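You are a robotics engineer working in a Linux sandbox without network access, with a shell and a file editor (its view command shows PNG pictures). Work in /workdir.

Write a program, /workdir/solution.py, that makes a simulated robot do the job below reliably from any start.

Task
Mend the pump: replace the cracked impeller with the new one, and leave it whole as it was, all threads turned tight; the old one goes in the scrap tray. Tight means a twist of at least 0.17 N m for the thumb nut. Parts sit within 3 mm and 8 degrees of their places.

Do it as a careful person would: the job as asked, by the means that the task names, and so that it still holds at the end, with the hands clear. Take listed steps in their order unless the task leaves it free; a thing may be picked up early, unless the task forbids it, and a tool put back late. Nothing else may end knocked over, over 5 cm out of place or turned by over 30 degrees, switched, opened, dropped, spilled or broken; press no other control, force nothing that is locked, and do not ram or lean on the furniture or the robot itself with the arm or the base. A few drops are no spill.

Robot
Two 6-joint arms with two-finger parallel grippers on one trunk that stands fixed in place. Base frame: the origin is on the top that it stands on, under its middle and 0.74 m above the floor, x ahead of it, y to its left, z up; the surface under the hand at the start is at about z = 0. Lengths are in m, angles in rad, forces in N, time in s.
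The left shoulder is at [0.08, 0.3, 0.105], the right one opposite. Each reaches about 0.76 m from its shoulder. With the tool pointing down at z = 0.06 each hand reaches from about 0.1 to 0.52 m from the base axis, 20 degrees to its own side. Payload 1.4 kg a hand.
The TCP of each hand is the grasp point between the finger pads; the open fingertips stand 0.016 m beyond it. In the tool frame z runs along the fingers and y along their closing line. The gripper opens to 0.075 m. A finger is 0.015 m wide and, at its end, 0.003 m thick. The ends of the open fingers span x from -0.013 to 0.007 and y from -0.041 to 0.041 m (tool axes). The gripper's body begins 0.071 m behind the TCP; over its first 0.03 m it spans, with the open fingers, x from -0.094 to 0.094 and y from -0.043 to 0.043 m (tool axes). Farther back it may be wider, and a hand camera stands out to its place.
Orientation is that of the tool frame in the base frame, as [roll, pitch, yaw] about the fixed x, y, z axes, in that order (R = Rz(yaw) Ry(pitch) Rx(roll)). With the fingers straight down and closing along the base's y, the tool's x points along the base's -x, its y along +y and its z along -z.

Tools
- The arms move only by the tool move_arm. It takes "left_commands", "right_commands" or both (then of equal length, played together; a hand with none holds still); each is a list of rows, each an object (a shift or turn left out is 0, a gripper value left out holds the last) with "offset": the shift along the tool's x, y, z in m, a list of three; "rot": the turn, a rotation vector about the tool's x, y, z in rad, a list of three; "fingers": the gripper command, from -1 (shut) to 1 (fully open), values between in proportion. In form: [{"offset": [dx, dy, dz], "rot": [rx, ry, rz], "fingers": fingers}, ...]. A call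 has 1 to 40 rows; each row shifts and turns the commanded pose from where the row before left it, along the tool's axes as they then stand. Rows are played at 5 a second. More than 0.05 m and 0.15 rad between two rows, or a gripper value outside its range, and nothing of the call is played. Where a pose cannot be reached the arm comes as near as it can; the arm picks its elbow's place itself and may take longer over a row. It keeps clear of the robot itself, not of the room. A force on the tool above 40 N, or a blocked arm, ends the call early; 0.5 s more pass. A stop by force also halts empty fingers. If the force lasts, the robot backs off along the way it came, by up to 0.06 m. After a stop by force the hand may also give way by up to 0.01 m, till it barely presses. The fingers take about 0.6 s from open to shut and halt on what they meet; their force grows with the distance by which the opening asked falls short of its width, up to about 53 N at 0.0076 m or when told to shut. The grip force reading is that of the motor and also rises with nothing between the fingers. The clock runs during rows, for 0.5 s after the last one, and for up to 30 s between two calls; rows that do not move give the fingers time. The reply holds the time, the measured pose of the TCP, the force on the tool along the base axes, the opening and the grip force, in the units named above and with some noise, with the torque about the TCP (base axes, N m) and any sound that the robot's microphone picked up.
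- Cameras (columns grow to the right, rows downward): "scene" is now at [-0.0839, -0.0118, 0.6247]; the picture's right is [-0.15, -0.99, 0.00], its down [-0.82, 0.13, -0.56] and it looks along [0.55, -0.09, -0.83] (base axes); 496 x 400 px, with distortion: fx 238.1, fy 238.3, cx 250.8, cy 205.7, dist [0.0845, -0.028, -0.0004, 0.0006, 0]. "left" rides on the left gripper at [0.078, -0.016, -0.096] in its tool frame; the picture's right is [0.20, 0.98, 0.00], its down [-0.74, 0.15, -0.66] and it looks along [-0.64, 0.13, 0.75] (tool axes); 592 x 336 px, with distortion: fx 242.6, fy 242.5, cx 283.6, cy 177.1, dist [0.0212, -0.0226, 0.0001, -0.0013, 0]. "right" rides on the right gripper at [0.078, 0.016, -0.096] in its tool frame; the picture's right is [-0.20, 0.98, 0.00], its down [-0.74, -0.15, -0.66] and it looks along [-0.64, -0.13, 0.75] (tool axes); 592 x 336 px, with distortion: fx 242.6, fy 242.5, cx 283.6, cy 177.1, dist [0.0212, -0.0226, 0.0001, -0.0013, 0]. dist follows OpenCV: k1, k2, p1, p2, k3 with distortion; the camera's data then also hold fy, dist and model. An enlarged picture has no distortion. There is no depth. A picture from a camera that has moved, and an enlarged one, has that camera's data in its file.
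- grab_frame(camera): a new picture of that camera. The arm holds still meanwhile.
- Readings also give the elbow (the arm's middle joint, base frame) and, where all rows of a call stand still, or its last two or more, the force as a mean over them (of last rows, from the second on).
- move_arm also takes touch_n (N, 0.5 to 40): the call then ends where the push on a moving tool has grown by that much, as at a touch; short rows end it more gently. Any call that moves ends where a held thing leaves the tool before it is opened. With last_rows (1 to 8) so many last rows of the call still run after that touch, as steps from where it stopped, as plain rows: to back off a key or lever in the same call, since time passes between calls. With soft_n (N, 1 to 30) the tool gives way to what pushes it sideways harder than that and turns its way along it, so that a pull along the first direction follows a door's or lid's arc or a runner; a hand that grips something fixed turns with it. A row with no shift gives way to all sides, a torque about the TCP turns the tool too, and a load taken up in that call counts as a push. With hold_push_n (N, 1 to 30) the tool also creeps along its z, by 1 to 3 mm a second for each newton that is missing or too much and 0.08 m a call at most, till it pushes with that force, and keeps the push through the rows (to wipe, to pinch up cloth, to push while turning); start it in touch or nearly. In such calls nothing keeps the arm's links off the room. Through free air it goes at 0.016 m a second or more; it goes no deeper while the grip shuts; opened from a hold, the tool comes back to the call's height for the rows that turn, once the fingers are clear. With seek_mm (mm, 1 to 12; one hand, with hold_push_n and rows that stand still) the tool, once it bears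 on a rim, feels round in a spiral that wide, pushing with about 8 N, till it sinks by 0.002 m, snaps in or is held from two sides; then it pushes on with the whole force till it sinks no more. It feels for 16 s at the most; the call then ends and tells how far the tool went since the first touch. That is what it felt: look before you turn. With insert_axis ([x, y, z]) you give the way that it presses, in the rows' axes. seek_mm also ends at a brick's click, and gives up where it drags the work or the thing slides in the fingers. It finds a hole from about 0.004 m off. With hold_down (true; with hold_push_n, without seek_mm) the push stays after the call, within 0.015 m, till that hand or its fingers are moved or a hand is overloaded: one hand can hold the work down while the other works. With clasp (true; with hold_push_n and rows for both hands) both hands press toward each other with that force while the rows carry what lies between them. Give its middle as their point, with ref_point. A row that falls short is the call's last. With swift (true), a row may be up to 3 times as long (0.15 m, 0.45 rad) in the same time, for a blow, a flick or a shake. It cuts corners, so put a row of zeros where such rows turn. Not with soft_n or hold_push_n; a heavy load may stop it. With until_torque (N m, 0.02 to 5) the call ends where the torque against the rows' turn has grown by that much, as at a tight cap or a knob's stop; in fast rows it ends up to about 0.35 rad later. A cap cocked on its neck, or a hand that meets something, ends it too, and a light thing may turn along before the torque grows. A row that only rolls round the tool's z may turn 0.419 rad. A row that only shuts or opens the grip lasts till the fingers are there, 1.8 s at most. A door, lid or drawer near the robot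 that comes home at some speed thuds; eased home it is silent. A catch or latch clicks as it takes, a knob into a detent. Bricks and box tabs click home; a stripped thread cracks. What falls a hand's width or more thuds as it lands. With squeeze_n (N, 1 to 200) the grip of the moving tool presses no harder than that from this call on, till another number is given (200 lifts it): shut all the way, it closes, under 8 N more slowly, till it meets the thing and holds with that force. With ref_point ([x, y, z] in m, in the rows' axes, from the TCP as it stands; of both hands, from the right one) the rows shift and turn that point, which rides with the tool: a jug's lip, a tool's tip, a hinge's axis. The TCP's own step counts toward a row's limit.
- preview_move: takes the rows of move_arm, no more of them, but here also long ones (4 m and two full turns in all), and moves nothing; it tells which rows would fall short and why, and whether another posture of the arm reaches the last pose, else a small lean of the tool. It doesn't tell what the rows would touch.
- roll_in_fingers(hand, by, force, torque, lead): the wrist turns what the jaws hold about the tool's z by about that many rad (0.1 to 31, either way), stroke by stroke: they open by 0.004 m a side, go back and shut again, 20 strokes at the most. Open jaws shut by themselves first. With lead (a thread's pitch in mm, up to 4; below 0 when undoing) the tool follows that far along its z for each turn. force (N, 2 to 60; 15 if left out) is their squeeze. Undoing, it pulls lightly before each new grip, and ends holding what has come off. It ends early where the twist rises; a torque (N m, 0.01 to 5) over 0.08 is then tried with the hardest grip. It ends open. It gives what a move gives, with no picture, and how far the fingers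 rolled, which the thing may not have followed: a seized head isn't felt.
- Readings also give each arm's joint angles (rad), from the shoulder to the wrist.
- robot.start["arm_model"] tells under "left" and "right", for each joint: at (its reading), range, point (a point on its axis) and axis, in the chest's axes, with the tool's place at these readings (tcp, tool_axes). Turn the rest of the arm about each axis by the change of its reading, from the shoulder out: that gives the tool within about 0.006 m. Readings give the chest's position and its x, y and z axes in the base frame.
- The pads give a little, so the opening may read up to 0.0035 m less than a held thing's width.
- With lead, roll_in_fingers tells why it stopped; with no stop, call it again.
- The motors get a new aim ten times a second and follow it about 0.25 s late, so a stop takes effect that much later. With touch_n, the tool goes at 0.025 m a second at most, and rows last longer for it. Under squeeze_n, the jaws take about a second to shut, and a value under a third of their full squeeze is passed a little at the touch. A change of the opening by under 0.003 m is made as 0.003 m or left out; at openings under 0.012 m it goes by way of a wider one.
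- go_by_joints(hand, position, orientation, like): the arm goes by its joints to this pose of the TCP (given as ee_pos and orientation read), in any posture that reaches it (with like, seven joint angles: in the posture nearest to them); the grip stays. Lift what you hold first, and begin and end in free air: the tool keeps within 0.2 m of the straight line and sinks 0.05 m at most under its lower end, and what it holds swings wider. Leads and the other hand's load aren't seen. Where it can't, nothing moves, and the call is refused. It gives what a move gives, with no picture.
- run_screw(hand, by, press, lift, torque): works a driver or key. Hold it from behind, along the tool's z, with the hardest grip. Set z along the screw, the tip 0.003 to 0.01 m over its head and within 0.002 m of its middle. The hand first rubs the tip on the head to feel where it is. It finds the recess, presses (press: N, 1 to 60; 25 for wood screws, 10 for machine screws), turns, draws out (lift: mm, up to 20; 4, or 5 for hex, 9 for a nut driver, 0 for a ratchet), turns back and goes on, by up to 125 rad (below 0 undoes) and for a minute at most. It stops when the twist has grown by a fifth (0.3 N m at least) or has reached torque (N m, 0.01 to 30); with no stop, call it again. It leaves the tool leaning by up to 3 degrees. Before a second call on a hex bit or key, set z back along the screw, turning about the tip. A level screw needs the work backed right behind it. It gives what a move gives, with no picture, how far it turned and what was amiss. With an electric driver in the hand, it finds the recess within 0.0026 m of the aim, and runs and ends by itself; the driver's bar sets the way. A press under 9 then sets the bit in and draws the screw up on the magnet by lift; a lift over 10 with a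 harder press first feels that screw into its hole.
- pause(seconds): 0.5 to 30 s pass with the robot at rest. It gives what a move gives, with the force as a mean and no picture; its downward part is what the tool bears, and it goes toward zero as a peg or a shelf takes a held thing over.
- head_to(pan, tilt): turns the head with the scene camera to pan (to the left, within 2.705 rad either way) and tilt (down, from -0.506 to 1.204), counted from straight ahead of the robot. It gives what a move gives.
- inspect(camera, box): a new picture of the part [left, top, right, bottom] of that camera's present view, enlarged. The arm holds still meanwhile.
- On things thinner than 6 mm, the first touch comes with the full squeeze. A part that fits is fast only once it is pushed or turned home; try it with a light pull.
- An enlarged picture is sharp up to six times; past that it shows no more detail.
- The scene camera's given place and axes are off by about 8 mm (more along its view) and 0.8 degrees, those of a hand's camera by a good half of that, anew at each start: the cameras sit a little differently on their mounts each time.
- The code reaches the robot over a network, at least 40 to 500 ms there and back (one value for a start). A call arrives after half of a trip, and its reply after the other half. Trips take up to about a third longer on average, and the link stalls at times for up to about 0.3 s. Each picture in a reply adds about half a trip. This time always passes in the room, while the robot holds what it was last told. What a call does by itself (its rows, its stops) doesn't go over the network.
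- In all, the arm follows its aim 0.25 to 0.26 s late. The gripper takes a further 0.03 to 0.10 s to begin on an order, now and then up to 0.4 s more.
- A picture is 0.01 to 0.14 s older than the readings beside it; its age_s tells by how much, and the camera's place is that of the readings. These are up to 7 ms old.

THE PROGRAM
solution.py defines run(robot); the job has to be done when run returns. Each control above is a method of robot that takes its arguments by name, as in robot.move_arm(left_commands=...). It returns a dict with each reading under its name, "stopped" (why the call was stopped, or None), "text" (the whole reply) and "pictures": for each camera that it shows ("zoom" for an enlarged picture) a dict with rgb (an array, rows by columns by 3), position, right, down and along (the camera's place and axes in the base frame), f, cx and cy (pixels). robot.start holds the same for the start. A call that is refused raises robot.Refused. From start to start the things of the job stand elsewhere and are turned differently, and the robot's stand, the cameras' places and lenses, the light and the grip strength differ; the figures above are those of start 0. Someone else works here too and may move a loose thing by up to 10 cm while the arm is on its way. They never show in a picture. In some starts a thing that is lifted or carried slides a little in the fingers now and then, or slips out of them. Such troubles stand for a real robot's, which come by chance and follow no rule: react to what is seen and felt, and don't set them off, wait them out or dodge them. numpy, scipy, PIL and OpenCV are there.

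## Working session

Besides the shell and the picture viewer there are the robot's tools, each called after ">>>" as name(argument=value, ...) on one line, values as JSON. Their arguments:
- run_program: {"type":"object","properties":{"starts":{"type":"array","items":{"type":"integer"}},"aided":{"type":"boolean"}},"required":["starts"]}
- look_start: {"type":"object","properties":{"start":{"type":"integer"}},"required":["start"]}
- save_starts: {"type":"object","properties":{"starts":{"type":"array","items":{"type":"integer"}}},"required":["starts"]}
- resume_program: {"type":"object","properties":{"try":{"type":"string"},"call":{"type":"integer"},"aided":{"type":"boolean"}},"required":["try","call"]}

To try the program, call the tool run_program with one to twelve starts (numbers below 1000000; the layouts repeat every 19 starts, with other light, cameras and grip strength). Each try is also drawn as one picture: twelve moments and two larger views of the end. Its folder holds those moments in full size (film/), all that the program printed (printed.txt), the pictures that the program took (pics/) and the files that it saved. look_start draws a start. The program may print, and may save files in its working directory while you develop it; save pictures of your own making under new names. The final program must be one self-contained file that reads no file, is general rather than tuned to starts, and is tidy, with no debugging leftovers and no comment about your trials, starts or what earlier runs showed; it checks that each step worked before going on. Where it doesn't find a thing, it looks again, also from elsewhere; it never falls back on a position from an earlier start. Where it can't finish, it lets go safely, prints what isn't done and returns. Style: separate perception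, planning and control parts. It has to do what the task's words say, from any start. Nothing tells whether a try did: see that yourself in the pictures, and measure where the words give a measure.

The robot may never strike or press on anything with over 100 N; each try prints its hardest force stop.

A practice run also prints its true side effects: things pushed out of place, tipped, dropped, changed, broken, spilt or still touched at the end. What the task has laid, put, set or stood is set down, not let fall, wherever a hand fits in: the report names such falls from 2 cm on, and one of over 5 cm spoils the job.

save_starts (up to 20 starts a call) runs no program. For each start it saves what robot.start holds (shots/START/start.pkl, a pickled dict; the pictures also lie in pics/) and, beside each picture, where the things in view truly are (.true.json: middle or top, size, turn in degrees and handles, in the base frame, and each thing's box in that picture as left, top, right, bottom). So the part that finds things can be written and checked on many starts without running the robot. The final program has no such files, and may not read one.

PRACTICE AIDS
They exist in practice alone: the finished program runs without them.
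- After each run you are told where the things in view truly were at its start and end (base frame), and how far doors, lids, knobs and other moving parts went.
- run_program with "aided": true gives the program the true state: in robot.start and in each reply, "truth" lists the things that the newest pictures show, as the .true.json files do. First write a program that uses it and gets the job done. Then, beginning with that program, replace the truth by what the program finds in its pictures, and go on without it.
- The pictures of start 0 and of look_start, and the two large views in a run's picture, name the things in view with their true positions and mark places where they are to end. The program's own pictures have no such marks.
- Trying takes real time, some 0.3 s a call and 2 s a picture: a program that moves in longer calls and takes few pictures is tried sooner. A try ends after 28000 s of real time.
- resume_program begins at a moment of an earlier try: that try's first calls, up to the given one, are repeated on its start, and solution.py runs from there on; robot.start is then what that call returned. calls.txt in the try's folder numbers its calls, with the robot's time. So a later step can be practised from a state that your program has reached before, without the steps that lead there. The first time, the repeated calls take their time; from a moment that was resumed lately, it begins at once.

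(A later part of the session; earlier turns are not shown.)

View /workdir/runs/016_start0/film.png

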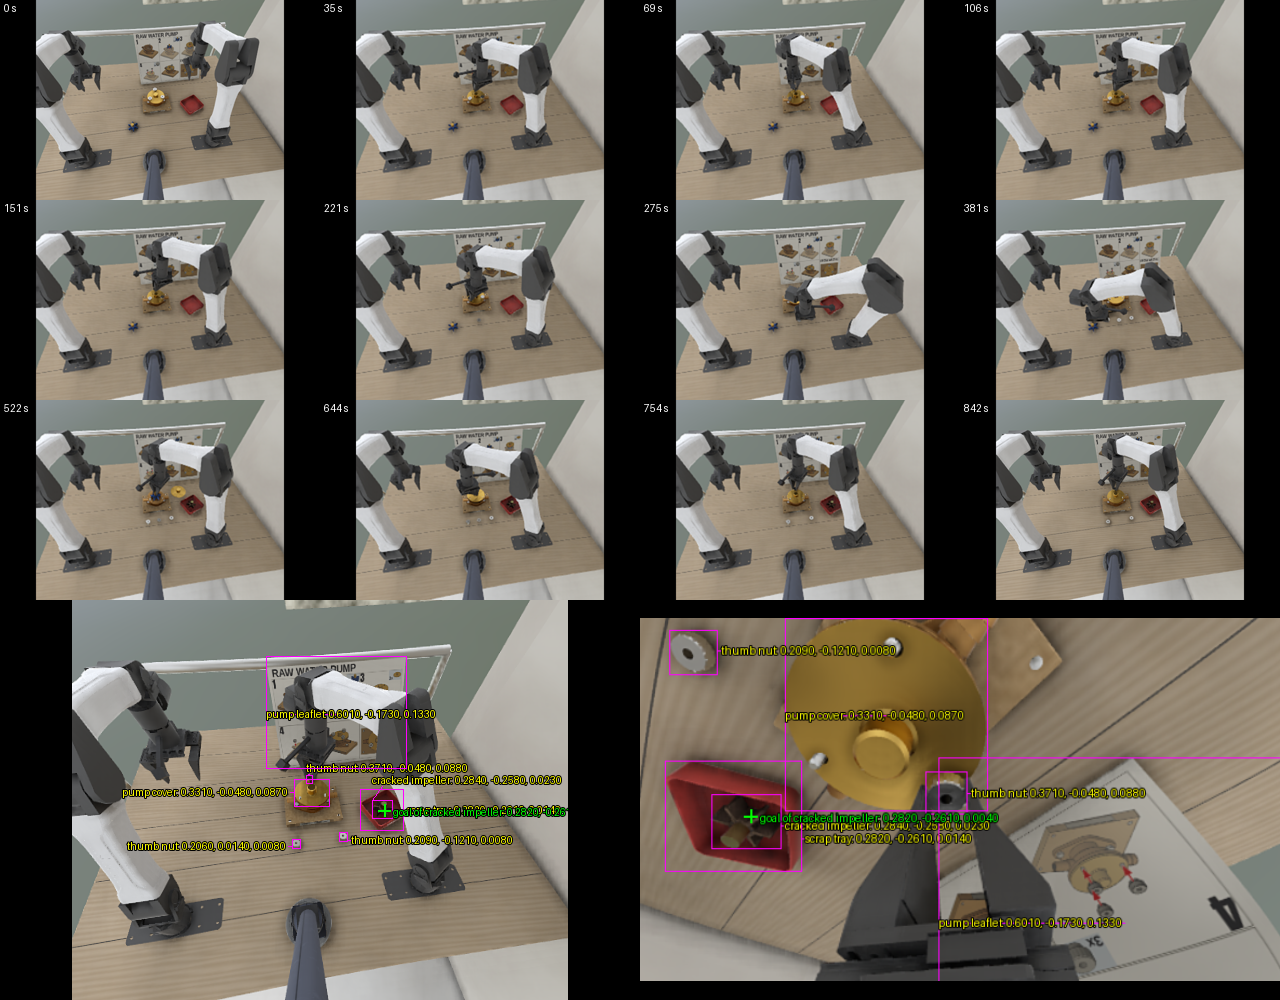

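```bash
cd /workdir && sed -n 115,140p runs/016_start0/log.txt | cut -c1-220; sed -n 180,345p runs/016_start0/log.txt | cut -c1-200 | grep -v "swing_back\|wind<\|shut<close_on<regrip\|settle<regrip\|gauge_nut"
```

```text
   fit 17 gauge_nut<regrip<unscrew 0.61 64 at [371.1 -48.0 81.3] by [0.1 -0.0 0.0] [0.0 0.0 0.0] 0.0s
97 148 r shut<close_on<regrip [370.4 -49.7 105.4] [-0.1 0.0] roll -2.05 lag [ 3  4 -5 -2  1  1] f [-2.5, -2.2, 0.5] mz -0.01 w 0.0219
98 149 r wind<unscrew<<module> [369.5 -51.0 106.1] [0.2 -0.4] roll -0.59 lag [  6  24 -28  10  -6 -11] f [-4.6, -2.2, -0.6] mz -0.06 w 0.0219 part [368.0 -51.2 81.9]
99 151 r swing_back<regrip<unscrew [370.8 -48.4 106.8] [-0.2 0.1] roll -2.05 lag [  5 -11   5  -4  -3   9] f [4.1, 1.9, 2.1] mz 0.05 w 0.0339
100 152 r shut<close_on<regrip [369.9 -48.8 105.8] [-0.5 -0.1] roll -2.05 lag [-1 -3  0 -5 -1 -2] f [0.2, -1.5, 0.3] mz 0.03 w 0.0216
101 154 r wind<unscrew<<module> [369.6 -50.7 106.3] [0.0 -0.6] roll -0.59 lag [  5  15 -14   0  -4 -11] f [-4.2, -2.8, 0.4] mz -0.03 w 0.0216 part [369.0 -51.0 82.1]
102 155 r move<unscrew<<module> [369.8 -51.4 107.2] [0.1 -0.2] roll -0.59 lag [ -4 -24   4  -4 -11  -8] f [2.4, 1.3, -0.9] mz -0.01 w 0.0216 part [369.2 -51.5 83.0]
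103 157 r swing_back<regrip<unscrew [370.3 -48.1 107.1] [-0.2 0.0] roll -2.05 lag [  4 -10   6  -6  -3  10] f [4.4, 2.5, 0.8] mz 0.04 w 0.0336
104 159 r shut<close_on<regrip [369.6 -48.8 105.6] [-0.5 -0.2] roll -2.05 lag [ 0 -2 -2 -2  0 -2] f [1.2, -0.3, -0.4] mz 0.01 w 0.0216
105 160 r wind<unscrew<<module> [369.6 -50.7 106.1] [0.2 -0.6] roll -0.58 lag [  4  20 -22   7  -8 -10] f [-4.9, -4.8, 0.3] mz 0.0 w 0.0216 part [369.1 -50.9 82.3]
106 161 r move<unscrew<<module> [370.2 -51.8 109.0] [0.3 0.0] roll -0.58 lag [ -4 -20  -5   3 -11  -2] f [2.0, 2.2, 0.7] mz -0.03 w 0.0216 part [369.7 -51.9 85.2]
107 162 r slide<unscrew<<module> [369.7 -50.9 111.1] [0.6 0.1] roll -0.58 lag [  0 -15  -2   0 -11   7] f [2.5, 1.8, 0.5] mz 0.02 w 0.0216 part [369.4 -50.9 87.3]
108 164 r slide<unscrew<<module> [370.2 -51.2 112.9] [0.7 0.5] roll -0.59 lag [  0 -15   1   0  -7   3] f [5.0, 3.9, 1.7] mz 0.02 w 0.0216 part [369.9 -51.0 89.1]
109 165 r slide<unscrew<<module> [369.4 -50.9 112.9] [0.7 0.4] roll -0.58 lag [  2 -19  -3   1  -3   1] f [-1.1, -1.0, -0.8] mz -0.01 w 0.0216 part [369.1 -50.7 89.1]
110 166 r slide<unscrew<<module> [368.6 -50.5 123.2] [1.7 1.5] roll -0.59 lag [ -1  -7 -12   9  -6   2] f [1.9, 2.9, 1.4] mz 0.0 w 0.0216 part [368.6 -49.9 99.4]
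111 167 r relax<slide<unscrew [368.6 -50.3 123.0] [1.8 1.5] roll -0.59 lag [-1  0  0  1 -1  1] f [3.6, 2.1, 1.9] mz 0.02 w 0.0216 part [368.7 -49.8 99.2]
112 171 r travel<set_down<unscrew [208.5 -45.4 45.1] [0.7 0.0] roll 0.57 lag [ 1 17  3 -8  4 -2] f [0.5, -0.5, 0.3] mz 0.01 w 0.0216 part [208.7 -46.0 21.3]
   fit 18 regard_grip<set_down<unscrew 0.84 44 at [209.2 -47.0 20.9] by [0.0 0.7 -0.2] [-0.7 -0.5 0.0] 0.0s
114 173 r move<set_down<unscrew [208.9 -45.5 29.1] [-0.0 1.0] roll 0.57 lag [-7 12  4 -6 -6 -7] f [-0.8, 0.5, 0.9] mz -0.05 w 0.0216 part [208.9 -45.1 5.1]
115 174 r slide<set_down<unscrew [208.5 -46.1 25.1] [0.0 0.7] roll 0.57 lag [-7 13  2 -5  0 -5] f [0.1, 0.5, 0.6] mz -0.02 w 0.0216 part [208.5 -45.8 1.1]
116 175 r slide<set_down<unscrew [208.6 -45.9 24.6] [-0.1 0.7] roll 0.57 lag [ -7  16  13 -20  -4 -11] f [-0.3, 0.2, 4.6] mz -0.02 w 0.0216 part [208.6 -45.6 0.6]
117 176 r relax<slide<set_down [208.1 -45.4 25.3] [-0.0 0.7] roll 0.57 lag [-3  1  2 -2 -1 -1] f [0.7, 0.0, 0.0] mz 0.01 w 0.0216 part [208.1 -45.1 1.3]
118 177 r let_go<set_down<unscrew [207.7 -45.2 25.3] [-0.0 0.7] roll 0.57 lag [-1  0 -1  0  0  1] f [0.9, 0.3, 0.6] mz -0.01 w 0.0426
119 179 r move<set_down<unscrew [205.8 -46.4 45.6] [-0.2 0.5] roll 0.56 lag [-3 -6 -9 -1 -3 -2] f [0.3, 0.1, -0.8] mz 0.07 w 0.0426
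CHECKPOINT 1 call 119
=== STEP 2 take off thumb nut 2
   corrected [0.1 0.4 0.4] [0.1 0.1 -0.0] bias [-0.4 -0.1 0.1 -1.2 1.7 -1.8] [-9.0 6.5] [-0.3]
159 266 r move<unscrew<<module> [310.1 -14.5 114.6] [-0.3 -0.3] roll 2.05 lag [ -8  10  -8  -2  -6 -11] f [-3.8, -2.5, -3.0] mz -0.01 w 0.0216 part [309.3 -14.4 89.9]
160 267 r slide<unscrew<<module> [311.1 -14.2 120.7] [-0.1 -0.1] roll 2.05 lag [-6  1  1 -6  3 -9] f [-0.6, -0.7, -0.3] mz -0.03 w 0.0216 part [310.4 -14.1 95.9]
161 268 r relax<slide<unscrew [310.0 -13.6 120.7] [-0.1 -0.2] roll 2.05 lag [-4  1 -1  0 -1  0] f [0.0, 0.5, -1.0] mz 0.03 w 0.0216 part [309.3 -13.5 95.9]
162 272 r travel<set_down<unscrew [211.7 -120.2 46.1] [0.4 -0.2] roll 0.76 lag [ 12   3  20 -14  11   8] f [0.8, 1.4, 1.0] mz -0.02 w 0.0216 part [211.8 -119.7 21.4]
   fit 26 regard_grip<set_down<unscrew 0.81 46 at [211.8 -120.6 19.9] by [0.0 0.6 -0.7] [-0.9 -0.7 0.0] 0.0s
164 273 r move<set_down<unscrew [209.7 -121.3 30.2] [-0.2 0.7] roll 0.76 lag [ -6   4  11 -10  -5  -7] f [-0.7, 0.4, 0.0] mz -0.03 w 0.0216 part [209.6 -119.7 4.8]
165 275 r slide<set_down<unscrew [209.4 -121.4 26.1] [-0.1 0.8] roll 0.76 lag [-3 12  4 -3  4  0] f [-0.2, -0.3, 0.0] mz -0.02 w 0.0216 part [209.3 -119.8 0.7]
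166 276 r slide<set_down<unscrew [208.6 -121.9 24.5] [-0.1 0.7] roll 0.77 lag [ -7  18   8 -15   1   0] f [0.0, 1.4, 4.1] mz -0.03 w 0.0216 part [208.5 -120.3 -0.9]
167 277 r slide<set_down<unscrew [209.0 -122.2 24.4] [-0.2 0.7] roll 0.76 lag [ -6  20  14 -23   0  -2] f [-0.7, 0.6, 5.7] mz 0.02 w 0.0216 part [208.9 -120.6 -1.0]
168 278 r relax<slide<set_down [208.1 -121.7 24.8] [-0.1 0.7] roll 0.76 lag [-5  2 -1 -1 -1 -1] f [-0.3, 0.0, -0.9] mz 0.01 w 0.0216 part [208.0 -120.2 -0.6]
169 279 r let_go<set_down<unscrew [208.0 -121.7 25.2] [-0.1 0.7] roll 0.76 lag [ 0  1  1 -2  0  0] f [1.0, -0.5, -0.3] mz 0.03 w 0.0426
170 280 r move<set_down<unscrew [205.2 -123.3 43.5] [-0.5 0.6] roll 0.76 lag [ -4  -6 -17   5  -2  -5] f [-0.1, -0.1, -1.8] mz 0.0 w 0.0426
CHECKPOINT 2 call 170
=== STEP 3 take off thumb nut 3
171 285 r travel<take_from_pump<unscrew [308.1 -84.8 119.1] [0.1 -0.2] roll -2.05 lag [-4 -1  3 -9  4  3] f [2.9, 1.1, 0.9] mz 0.01 w 0.0336
   fit 27 sight_pump<take_from_pump<unscrew 0.67 236 at [330.3 -50.5 -2.0] by [0.3 -2.5 -2.0] [-0.6 0.1 -0.5] 0.0s
   corrected [-0.2 1.1 1.6] [0.6 -0.1 0.5] bias [-0.3 -0.1 -0.0 -1.2 1.6 -1.9] [-9.2 6.0] [-0.3]
173 286 r move<come_down_on<take_from_pump [308.0 -83.4 114.0] [0.1 0.1] roll -2.05 lag [ -2  16   8 -10   4   5] f [0.0, 0.1, 1.1] mz 0.03 w 0.0336
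174 288 r settle<come_down_on<take_from_pump [308.5 -83.8 111.2] [-0.2 -0.5] roll -2.05 lag [ -1   6   2 -11   7   3] f [-0.3, -1.3, -0.2] mz 0.03 w 0.0336
175 289 r move<come_down_on<take_from_pump [307.4 -84.4 99.1] [-0.5 -0.2] roll -2.05 lag [-4 -2  2 -9 -4  1] f [1.7, 1.7, 0.6] mz 0.03 w 0.0336
176 290 r settle<come_down_on<take_from_pump [307.6 -84.8 100.7] [-0.1 -0.3] roll -2.05 lag [ -1  -8  -1 -13   4  -1] f [0.0, 0.5, -0.7] mz 0.03 w 0.0336
177 291 r settle<come_down_on<take_from_pump [307.5 -83.9 100.9] [0.1 -0.1] roll -2.05 lag [ -2   1  -1 -10   1   0] f [-0.3, 0.6, -0.1] mz -0.02 w 0.0336
178 293 r settle<come_down_on<take_from_pump [308.4 -84.2 101.0] [0.0 -0.2] roll -2.06 lag [  1  -2   3 -13   8   5] f [1.4, -0.6, -0.7] mz 0.03 w 0.0336
179 294 r shut<close_on<take_from_pump [307.0 -84.3 100.8] [-0.1 -0.2] roll -2.06 lag [-1  2 -3 -2  1  1] f [1.5, 0.4, 0.0] mz 0.08 w 0.0216
   corrected [1.0 -1.2 0.4] [-0.1 0.2 -0.5] bias [-0.3 0.0 -0.3 -1.1 1.6 -1.8] [-9.5 5.3] [-0.3]
   corrected [-0.6 0.0 -0.8] [-0.1 -0.0 0.4] bias [-0.3 0.0 -0.3 -1.1 1.5 -1.8] [-9.4 5.0] [-0.3]
208 362 r move<unscrew<<module> [310.6 -85.7 107.0] [-0.3 -0.2] roll 2.05 lag [ -5 -13 -30  25  -6  -8] f [-1.7, -2.3, -8.4] mz -0.03 w 0.0216 part [310.2 -85.7 82.4]
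   corrected [0.0 0.0 0.0] [-0.1 0.0 -0.2] bias [-0.3 0.0 -0.3 -1.1 1.5 -1.9] [-9.4 4.9] [-0.3]
214 372 r move<unscrew<<module> [307.6 -84.4 113.3] [-0.3 -0.4] roll 2.04 lag [-11 -10  -5  -3  -8 -15] f [-0.8, 0.1, -0.5] mz -0.02 w 0.0213 part [307.5 -84.5 89.6]
215 373 r slide<unscrew<<module> [308.9 -84.2 116.3] [-0.2 -0.3] roll 2.05 lag [ -8 -11  -6   1  -2 -11] f [0.4, 1.1, -1.6] mz 0.01 w 0.0213 part [308.8 -84.3 92.6]
216 374 r slide<unscrew<<module> [308.9 -84.2 116.3] [-0.2 -0.3] roll 2.05 lag [ -8 -14   1  -6  -1 -10] f [-1.2, -0.1, -1.1] mz -0.02 w 0.0213 part [308.8 -84.3 92.6]
217 376 r slide<unscrew<<module> [310.3 -83.8 119.9] [0.4 0.1] roll 2.05 lag [ -7 -18  -6  -8   8 -10] f [-0.3, 1.1, -1.6] mz -0.04 w 0.0213 part [310.5 -83.8 96.2]
218 376 r relax<slide<unscrew [309.3 -83.3 119.8] [0.3 0.1] roll 2.05 lag [-3 -1  1 -3  1  1] f [-0.7, -0.9, -0.8] mz 0.02 w 0.0213 part [309.4 -83.3 96.1]
219 381 r travel<set_down<unscrew [209.2 14.2 46.1] [1.1 0.0] roll 0.38 lag [  6  14  10 -14   8   4] f [1.5, 1.2, 0.8] mz 0.02 w 0.0213 part [209.7 14.2 22.4]
   fit 34 regard_grip<set_down<unscrew 0.80 44 at [210.0 12.5 21.7] by [-0.1 -0.1 -0.6] [-0.9 -0.6 0.0] 0.0s
221 382 r move<set_down<unscrew [208.7 15.4 30.1] [0.3 1.0] roll 0.38 lag [ -5  -8  12 -12  -1  -5] f [0.5, -0.1, 0.2] mz 0.02 w 0.0213 part [208.7 15.7 5.8]
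222 383 r slide<set_down<unscrew [208.8 14.6 27.0] [0.4 1.0] roll 0.38 lag [-5 13  6 -7  8  3] f [-0.1, 0.3, -0.2] mz 0.03 w 0.0213 part [208.8 14.9 2.7]
223 385 r slide<set_down<unscrew [208.7 15.7 26.3] [0.4 1.1] roll 0.38 lag [ -5  13  16 -16   7  -2] f [-0.5, 0.6, 3.8] mz -0.01 w 0.0213 part [208.7 16.1 2.0]
224 386 r relax<slide<set_down [207.6 14.1 26.8] [0.3 0.8] roll 0.38 lag [-1  3 -3 -5 -1 -2] f [0.0, 0.7, -0.9] mz 0.03 w 0.0213 part [207.6 14.4 2.6]
225 387 r let_go<set_down<unscrew [206.7 14.8 26.8] [0.3 0.8] roll 0.37 lag [-2 -1  1 -1  1 -1] f [0.0, -0.2, -0.6] mz 0.01 w 0.0435
226 388 r move<set_down<unscrew [206.6 14.2 44.1] [0.0 0.5] roll 0.37 lag [  1 -15  -9   7   1   1] f [0.4, 1.1, -1.0] mz -0.03 w 0.0435
CHECKPOINT 3 call 226
=== STEP 4 take off the cover
227 391 r travel<take_from_pump<draw_out [330.5 -49.0 118.2] [-0.6 -0.9] roll -0.95 lag [ -5 -18  10 -10  -1   5] f [2.2, 1.2, 0.5] mz 0.0 w 0.0465
   fit 35 sight_pump<take_from_pump<draw_out 0.69 212 at [329.2 -51.5 1.6] by [-0.8 -3.5 1.6] [0.1 0.6 -0.2] 0.0s
   corrected [-0.4 3.6 -1.6] [-0.1 -0.6 0.2] bias [-0.0 0.3 -0.5 -1.2 1.6 -1.6] [-9.7 3.5] [-0.2]
229 393 r settle<come_down_on<take_from_pump [329.2 -47.1 117.1] [-0.5 -0.5] roll -0.95 lag [ -9 -14   8  -2  -8 -10] f [1.7, 2.3, 0.7] mz -0.01 w 0.0465
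230 394 r move<come_down_on<take_from_pump [328.6 -47.1 95.8] [-0.3 -0.4] roll -0.96 lag [-10 -16  16 -16  -6  -5] f [1.3, 1.6, 1.0] mz 0.03 w 0.0465
231 396 r shut<close_on<take_from_pump [326.6 -46.4 95.6] [-0.5 -0.6] roll -0.96 lag [-5 -1  0 -5 -1 -3] f [-0.9, -1.5, 0.0] mz -0.05 w 0.0252
232 397 r slide<draw_out<take_off_cover [325.6 -47.1 98.4] [-0.8 -0.8] roll -0.96 lag [-2 -6 -9  4  1 -1] f [-1.9, -2.1, -4.8] mz 0.01 w 0.0249 part [329.0 -48.3 74.7]
233 398 r slide<draw_out<take_off_cover [325.7 -47.2 101.2] [-0.8 -0.8] roll -0.96 lag [-2 -8 -7  2  1  1] f [-0.7, -0.9, -3.9] mz 0.01 w 0.0249 part [329.1 -48.3 77.5]
234 400 r slide<draw_out<take_off_cover [326.0 -47.3 103.2] [-0.8 -0.8] roll -0.96 lag [ -1 -11 -10   5   0   2] f [-1.5, -2.1, -3.8] mz 0.02 w 0.0249 part [329.4 -48.4 79.5]
235 401 r slide<draw_out<take_off_cover [326.0 -46.8 105.9] [-0.8 -0.8] roll -0.96 lag [ -1 -14  -5   2   0   2] f [-3.2, -1.8, -4.9] mz 0.01 w 0.0249 part [329.4 -47.9 82.2]
236 402 r slide<draw_out<take_off_cover [325.9 -47.2 109.8] [-0.7 -0.8] roll -0.96 lag [ -2 -12  -5   0  -1  -1] f [-1.5, -2.2, -3.3] mz 0.02 w 0.0249 part [329.3 -48.3 86.2]
237 403 r slide<draw_out<take_off_cover [325.7 -47.7 111.6] [-0.8 -0.8] roll -0.96 lag [ -1  -2 -15   8  -2  -2] f [-2.0, -0.8, -5.1] mz 0.0 w 0.0249 part [329.1 -48.9 87.9]
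238 405 r slide<draw_out<take_off_cover [325.2 -47.9 111.7] [-0.9 -0.9] roll -0.96 lag [  0  -2 -22  12   0  -1] f [-1.9, -1.3, -4.2] mz 0.03 w 0.0249 part [328.5 -49.1 88.1]
239 406 r slide<draw_out<take_off_cover [324.9 -47.5 114.5] [-0.9 -0.8] roll -0.96 lag [ -1 -16 -20  12  -7  -1] f [1.0, 0.3, -3.0] mz 0.03 w 0.0249 part [328.2 -48.6 90.9]
240 407 r slide<draw_out<take_off_cover [325.2 -47.4 114.7] [-0.8 -0.8] roll -0.96 lag [ -2 -15 -19   4  -6   0] f [-1.0, -1.7, -4.3] mz 0.01 w 0.0249 part [328.6 -48.5 91.0]
241 408 r relax<slide<draw_out [325.4 -47.6 114.3] [-0.7 -0.9] roll -0.96 lag [ 0  0 -1  1 -3  0] f [1.7, 1.0, -2.4] mz 0.02 w 0.0249 part [328.8 -48.8 90.7]
242 412 r travel<set_down<take_off_cover [400.7 -208.6 38.4] [-0.1 -0.8] roll -0.01 lag [-5  7 -9 15  5 -5] f [-1.1, -0.7, -1.5] mz -0.01 w 0.0249 part [404.3 -208.1 14.8]
   fit 36 regard_grip<set_down<take_off_cover 0.73 148 at [401.8 -208.7 15.2] by [-2.4 -0.3 0.4] [-0.6 0.1 -0.3] 0.0s
244 414 r move<set_down<take_off_cover [401.1 -209.0 23.2] [-0.7 -0.4] roll -0.00 lag [-11   5  -3   0  -5 -15] f [-2.1, -0.4, 0.0] mz -0.04 w 0.0249 part [402.1 -208.6 -0.1]
245 415 r slide<set_down<take_off_cover [401.4 -209.1 22.8] [-0.5 -0.3] roll -0.00 lag [-10  10  15 -25  -5 -14] f [0.2, 0.4, 2.5] mz -0.03 w 0.0249 part [402.4 -208.6 -0.4]
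246 416 r relax<slide<set_down [400.8 -208.2 22.9] [-0.5 -0.3] roll -0.00 lag [-3  1 -2  1  0 -2] f [1.8, 1.5, 0.2] mz 0.0 w 0.0249 part [401.8 -207.7 -0.3]
247 417 r let_go<set_down<take_off_cover [400.5 -207.4 23.0] [-0.5 -0.3] roll -0.00 lag [-2  1  0  0  0  0] f [2.6, 1.1, 1.0] mz 0.02 w 0.0459
248 418 r move<set_down<take_off_cover [398.3 -207.9 50.3] [-1.2 -0.4] roll -0.00 lag [  1  -4 -11   2   2   1] f [-1.9, -0.4, -0.9] mz -0.01 w 0.0459
CHECKPOINT 4 call 248
=== STEP 5 scrap the cracked impeller
249 422 r travel<take_from_pump<draw_out [327.5 -46.3 112.2] [-0.5 0.1] roll -1.34 lag [  1 -12  -3   0   5   3] f [2.8, 2.0, 1.1] mz -0.02 w 0.036
   fit 37 sight_pump<take_from_pump<draw_out 0.87 278 at [329.1 -46.1 -0.8] by [-0.9 1.9 -0.8] [-0.2 -0.5 0.3] 0.0s
   corrected [1.8 -2.3 0.8] [0.2 0.5 -0.3] bias [-0.1 0.3 -0.5 -1.2 1.5 -1.6] [-9.7 3.8] [-0.2]
251 424 r move<come_down_on<take_from_pump [327.7 -47.4 91.9] [-0.2 -0.0] roll -1.34 lag [  1  -2   1  -6   9 -10] f [2.1, 0.4, 0.6] mz -0.05 w 0.036
252 425 r settle<come_down_on<take_from_pump [329.3 -48.0 91.8] [-0.2 0.1] roll -1.34 lag [ -6  -1   2  -9   1 -12] f [-0.5, -0.4, -0.5] mz 0.01 w 0.036
253 428 r shut<close_on<take_from_pump [328.4 -47.8 92.5] [-0.4 -0.0] roll -1.34 lag [-2 -2  5 -7  1 -1] f [-1.9, -1.4, 0.3] mz -0.01 w 0.0144
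254 429 r slide<draw_out<scrap_old [327.9 -47.4 92.9] [-0.9 -0.5] roll -1.34 lag [ 0 -1 -9  4 -1  3] f [-3.0, -2.9, -2.5] mz 0.02 w 0.0144 part [328.5 -48.7 50.4]
255 430 r slide<draw_out<scrap_old [328.3 -48.0 93.5] [-1.0 -0.3] roll -1.34 lag [  0 -30 -20   7 -12   2] f [-1.2, -0.8, -7.3] mz -0.01 w 0.0144 part [328.9 -49.2 51.0]
256 432 r slide<draw_out<scrap_old [327.3 -47.0 94.0] [-1.0 -0.3] roll -1.34 lag [  0 -43 -30  16 -20   1] f [0.3, 0.7, -8.8] mz 0.03 w 0.0144 part [327.9 -48.2 51.5]
257 433 r slide<draw_out<scrap_old [327.2 -47.6 96.5] [-1.0 -0.4] roll -1.34 lag [ -3 -55 -32  13 -33  -2] f [-2.3, -2.1, -11.7] mz 0.0 w 0.0144 part [327.7 -48.8 54.0]
258 434 r slide<draw_out<scrap_old [328.0 -48.2 98.0] [-1.0 -0.3] roll -1.34 lag [  1 -54 -38  17 -33  -6] f [-0.7, -0.7, -10.6] mz 0.0 w 0.0144 part [328.6 -49.4 55.5]
259 435 r slide<draw_out<scrap_old [326.9 -47.3 98.4] [-1.0 -0.4] roll -1.34 lag [  0 -55 -40  22 -33  -3] f [-2.4, -1.8, -11.7] mz -0.04 w 0.0144 part [327.4 -48.5 55.9]
260 436 r slide<draw_out<scrap_old [327.4 -47.6 100.2] [-1.1 -0.2] roll -1.34 lag [ -2 -67 -45  22 -44  -1] f [-0.4, -0.5, -12.0] mz 0.03 w 0.0144 part [327.9 -48.8 57.7]
261 438 r slide<draw_out<scrap_old [327.0 -47.2 102.2] [-1.0 -0.3] roll -1.35 lag [ -1 -66 -46  24 -42  -6] f [0.3, -1.3, -12.0] mz 0.02 w 0.0144 part [327.6 -48.4 59.7]
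262 439 r slide<draw_out<scrap_old [327.2 -47.5 105.9] [-1.0 -0.3] roll -1.34 lag [ -3 -65 -39  17 -44  -9] f [-0.8, -0.7, -11.8] mz 0.03 w 0.0144 part [327.9 -48.7 63.4]
263 440 r slide<draw_out<scrap_old [326.9 -47.7 109.4] [-1.0 -0.3] roll -1.34 lag [ -2 -63 -42  19 -44  -7] f [-0.4, -1.2, -11.0] mz 0.01 w 0.0144 part [327.5 -48.9 66.9]
264 441 r slide<draw_out<scrap_old [328.2 -41.2 134.9] [0.7 2.9] roll -1.35 lag [ -1 -27  -2   5 -16  -7] f [2.3, 0.8, -1.1] mz -0.01 w 0.0144 part [330.1 -39.9 92.5]
265 442 r relax<slide<draw_out [328.4 -41.5 135.4] [0.7 2.9] roll -1.36 lag [ 1  0  2 -2  0 -1] f [-3.6, -2.6, -3.0] mz 0.01 w 0.0144 part [330.3 -40.2 93.0]
266 446 r travel<set_down<scrap_old [279.0 -262.6 68.3] [-0.4 -0.7] roll 0.01 lag [ -1  16   8 -15   0  -1] f [-0.9, 0.3, 1.4] mz 0.01 w 0.0144 part [280.3 -262.9 25.8]
   fit 38 regard_grip<set_down<scrap_old 1.00 14 at [280.5 -262.4 26.0] by [0.4 0.3 0.7] [-0.2 0.1 -0.0] 0.0s
268 448 r move<set_down<scrap_old [279.8 -260.9 50.3] [-0.5 -0.1] roll -0.00 lag [ -2   5  13 -13  -3  -1] f [0.4, -0.3, 1.1] mz 0.02 w 0.0144 part [281.4 -260.6 8.5]
269 449 r slide<set_down<scrap_old [280.0 -261.2 47.5] [-0.3 -0.1] roll -0.00 lag [ -2  -2  13 -13   2  -4] f [0.5, 0.7, 0.1] mz 0.01 w 0.0144 part [281.8 -260.8 5.8]
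270 450 r slide<set_down<scrap_old [280.8 -261.1 46.1] [-0.1 -0.1] roll -0.00 lag [  0   7  16 -14   2  -2] f [1.8, -0.3, 2.3] mz 0.01 w 0.0144 part [282.8 -260.7 4.3]
271 451 r slide<set_down<scrap_old [280.6 -260.4 46.1] [-0.1 -0.1] roll -0.00 lag [ -4  14  20 -20   1  -2] f [-1.1, -0.5, 4.2] mz 0.01 w 0.0144 part [282.6 -260.0 4.3]
272 452 r relax<slide<set_down [279.0 -260.5 46.3] [-0.3 -0.1] roll -0.00 lag [-1  2 -1 -5  0 -1] f [-0.1, 0.6, -0.7] mz -0.01 w 0.0144 part [280.8 -260.1 4.6]
273 453 r let_go<set_down<scrap_old [279.0 -260.4 46.3] [-0.3 -0.1] roll -0.00 lag [0 0 0 0 0 0] f [0.6, -0.5, -0.4] mz -0.02 w 0.0366
274 455 r move<set_down<scrap_old [276.4 -261.0 72.6] [-0.6 -0.2] roll -0.00 lag [  1  -3 -10  -4   0   1] f [-0.5, -0.8, -2.4] mz -0.02 w 0.0366
CHECKPOINT 5 call 274
=== STEP 6 fit the new impeller
275 459 r travel<pick_up<put_in [189.2 96.1 86.3] [-0.5 0.0] roll -0.01 lag [  7   3  23 -20   7  -4] f [-1.8, -5.2, -2.7] mz -0.03 w 0.0366
   fit 39 pick_up<put_in<fit_new 0.89 186 at [192.7 97.5 -0.7] by [2.7 1.5 -0.7] [-0.2 0.6 0.1] 1.0s
277 462 r travel<pick_up<put_in [192.5 97.2 60.0] [-0.2 -0.6] roll -0.38 lag [ -6 -21  16 -14   6   2] f [2.1, 4.5, 0.2] mz 0.01 w 0.0366
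   fit 40 pick_up<put_in<fit_new 0.93 167 at [194.8 97.3 0.3] by [2.2 -0.2 0.9] [0.2 -0.0 -0.4] 0.1s
279 464 r settle<come_down_on<pick_up [193.7 97.9 58.8] [0.0 -0.4] roll -0.36 lag [ -1  -6   7 -11  12  -7] f [0.2, 0.7, 0.4] mz 0.01 w 0.0366
280 465 r settle<come_down_on<pick_up [194.6 97.0 59.0] [-0.0 -0.6] roll -0.38 lag [-6 -1  2 -5  0  4] f [-0.9, -0.7, -0.5] mz 0.0 w 0.0366
281 467 r move<come_down_on<pick_up [193.8 97.6 40.6] [-0.3 -0.2] roll -0.38 lag [ -4 -10   9  -7  -2  -6] f [1.5, 4.3, 1.5] mz 0.01 w 0.0366
282 469 r shut<close_on<pick_up [193.2 97.5 42.0] [-0.4 -0.3] roll -0.38 lag [-1 -1  7 -8  0 -1] f [-1.4, -3.8, 0.3] mz 0.04 w 0.0102
283 470 r move<pick_up<put_in [193.6 98.0 58.9] [-0.3 -0.4] roll -0.38 lag [-1  5 10 -7 -2  1] f [-1.2, -5.2, -0.9] mz 0.0 w 0.0096 part [194.2 98.7 17.2]
284 474 r travel<mate<put_in [326.6 -47.0 122.7] [-0.6 -0.6] roll -1.51 lag [-10  10  -9   0   0  -4] f [1.2, 1.7, 1.7] mz 0.04 w 0.0096 part [327.1 -48.4 81.0]
   fit 41 sight_pump<mate<put_in 0.84 187 at [331.7 -49.2 -0.0] by [1.7 -1.2 -0.0] [-0.0 0.1 -0.3] 0.0s
   corrected [-1.9 1.2 0.0] [0.0 -0.1 0.3] bias [-0.1 0.3 -0.5 -1.2 1.5 -1.6] [-9.7 3.7] [-0.2]
   fit 42 regard_grip<mate<put_in 0.86 111 at [326.0 -46.0 83.4] by [-0.4 0.5 2.4] [0.6 0.7 1.1] 0.0s
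286 475 r move<mate<put_in [328.4 -46.8 114.3] [0.6 -0.8] roll -1.53 lag [ -4 -15  10 -11   4   3] f [3.4, 2.4, 0.9] mz 0.02 w 0.0096 part [329.3 -47.8 75.0]
287 476 r settle<mate<put_in [328.1 -47.3 114.2] [0.7 -1.2] roll -1.54 lag [ -2 -14   0  -5   4   8] f [0.6, 0.1, -1.4] mz -0.01 w 0.0096 part [329.0 -48.6 74.9]
288 478 r settle<mate<put_in [328.4 -46.8 114.5] [0.5 -1.2] roll -1.57 lag [  0 -13  -1  -2   1   5] f [3.0, 0.5, 0.5] mz 0.03 w 0.0096 part [329.3 -48.1 75.2]
289 479 r settle<mate<put_in [328.9 -46.5 115.4] [0.6 -1.3] roll -1.59 lag [  0 -13   2  -3   0   5] f [0.9, 0.9, -1.2] mz 0.04 w 0.0096 part [329.8 -47.9 76.1]
290 480 r settle<mate<put_in [328.7 -46.0 115.2] [0.5 -1.3] roll -1.60 lag [-1  0  0 -1  0  2] f [2.1, 1.4, -0.2] mz 0.06 w 0.0096 part [329.5 -47.4 75.9]
291 481 r settle<mate<put_in [329.0 -46.7 115.0] [1.2 -1.1] roll -1.53 lag [ -1   0   0  -7   4 -16] f [1.2, -0.1, -0.1] mz -0.02 w 0.0096 part [330.3 -47.9 75.7]
   fit 43 sight_pump<mate<put_in 0.82 204 at [329.2 -46.8 -0.1] by [-0.8 1.2 -0.1] [-0.1 -0.1 0.4] 0.0s
   corrected [0.9 -1.3 0.1] [0.1 0.1 -0.4] bias [-0.1 0.3 -0.5 -1.3 1.5 -1.6] [-9.7 3.7] [-0.2]
   fit 44 regard_grip<mate<put_in 0.85 110 at [332.1 -48.1 76.1] by [-0.3 0.4 0.6] [0.4 0.0 0.1] 0.0s
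293 483 r settle<mate<put_in [328.2 -47.6 115.2] [0.8 -0.7] roll -1.51 lag [  0   2  -2  -3  -6 -11] f [-1.3, -0.4, -0.6] mz -0.01 w 0.0096 part [329.1 -48.2 76.5]
294 484 r settle<mate<put_in [330.1 -47.6 115.2] [1.1 -1.1] roll -1.54 lag [ 0  0  2 -1  2  2] f [0.8, -0.2, 0.4] mz 0.07 w 0.0096 part [331.1 -48.4 76.5]
295 485 r settle<mate<put_in [329.0 -47.0 115.1] [0.8 -0.8] roll -1.54 lag [  0   0  -2   0  -5 -13] f [0.2, 0.4, -0.2] mz 0.01 w 0.0096 part [329.8 -47.7 76.3]
296 486 r settle<mate<put_in [329.6 -48.0 115.1] [0.8 -1.1] roll -1.55 lag [ 1 -1  2 -5  5  3] f [-0.1, -0.5, -1.4] mz -0.04 w 0.0096 part [330.4 -48.9 76.3]
```

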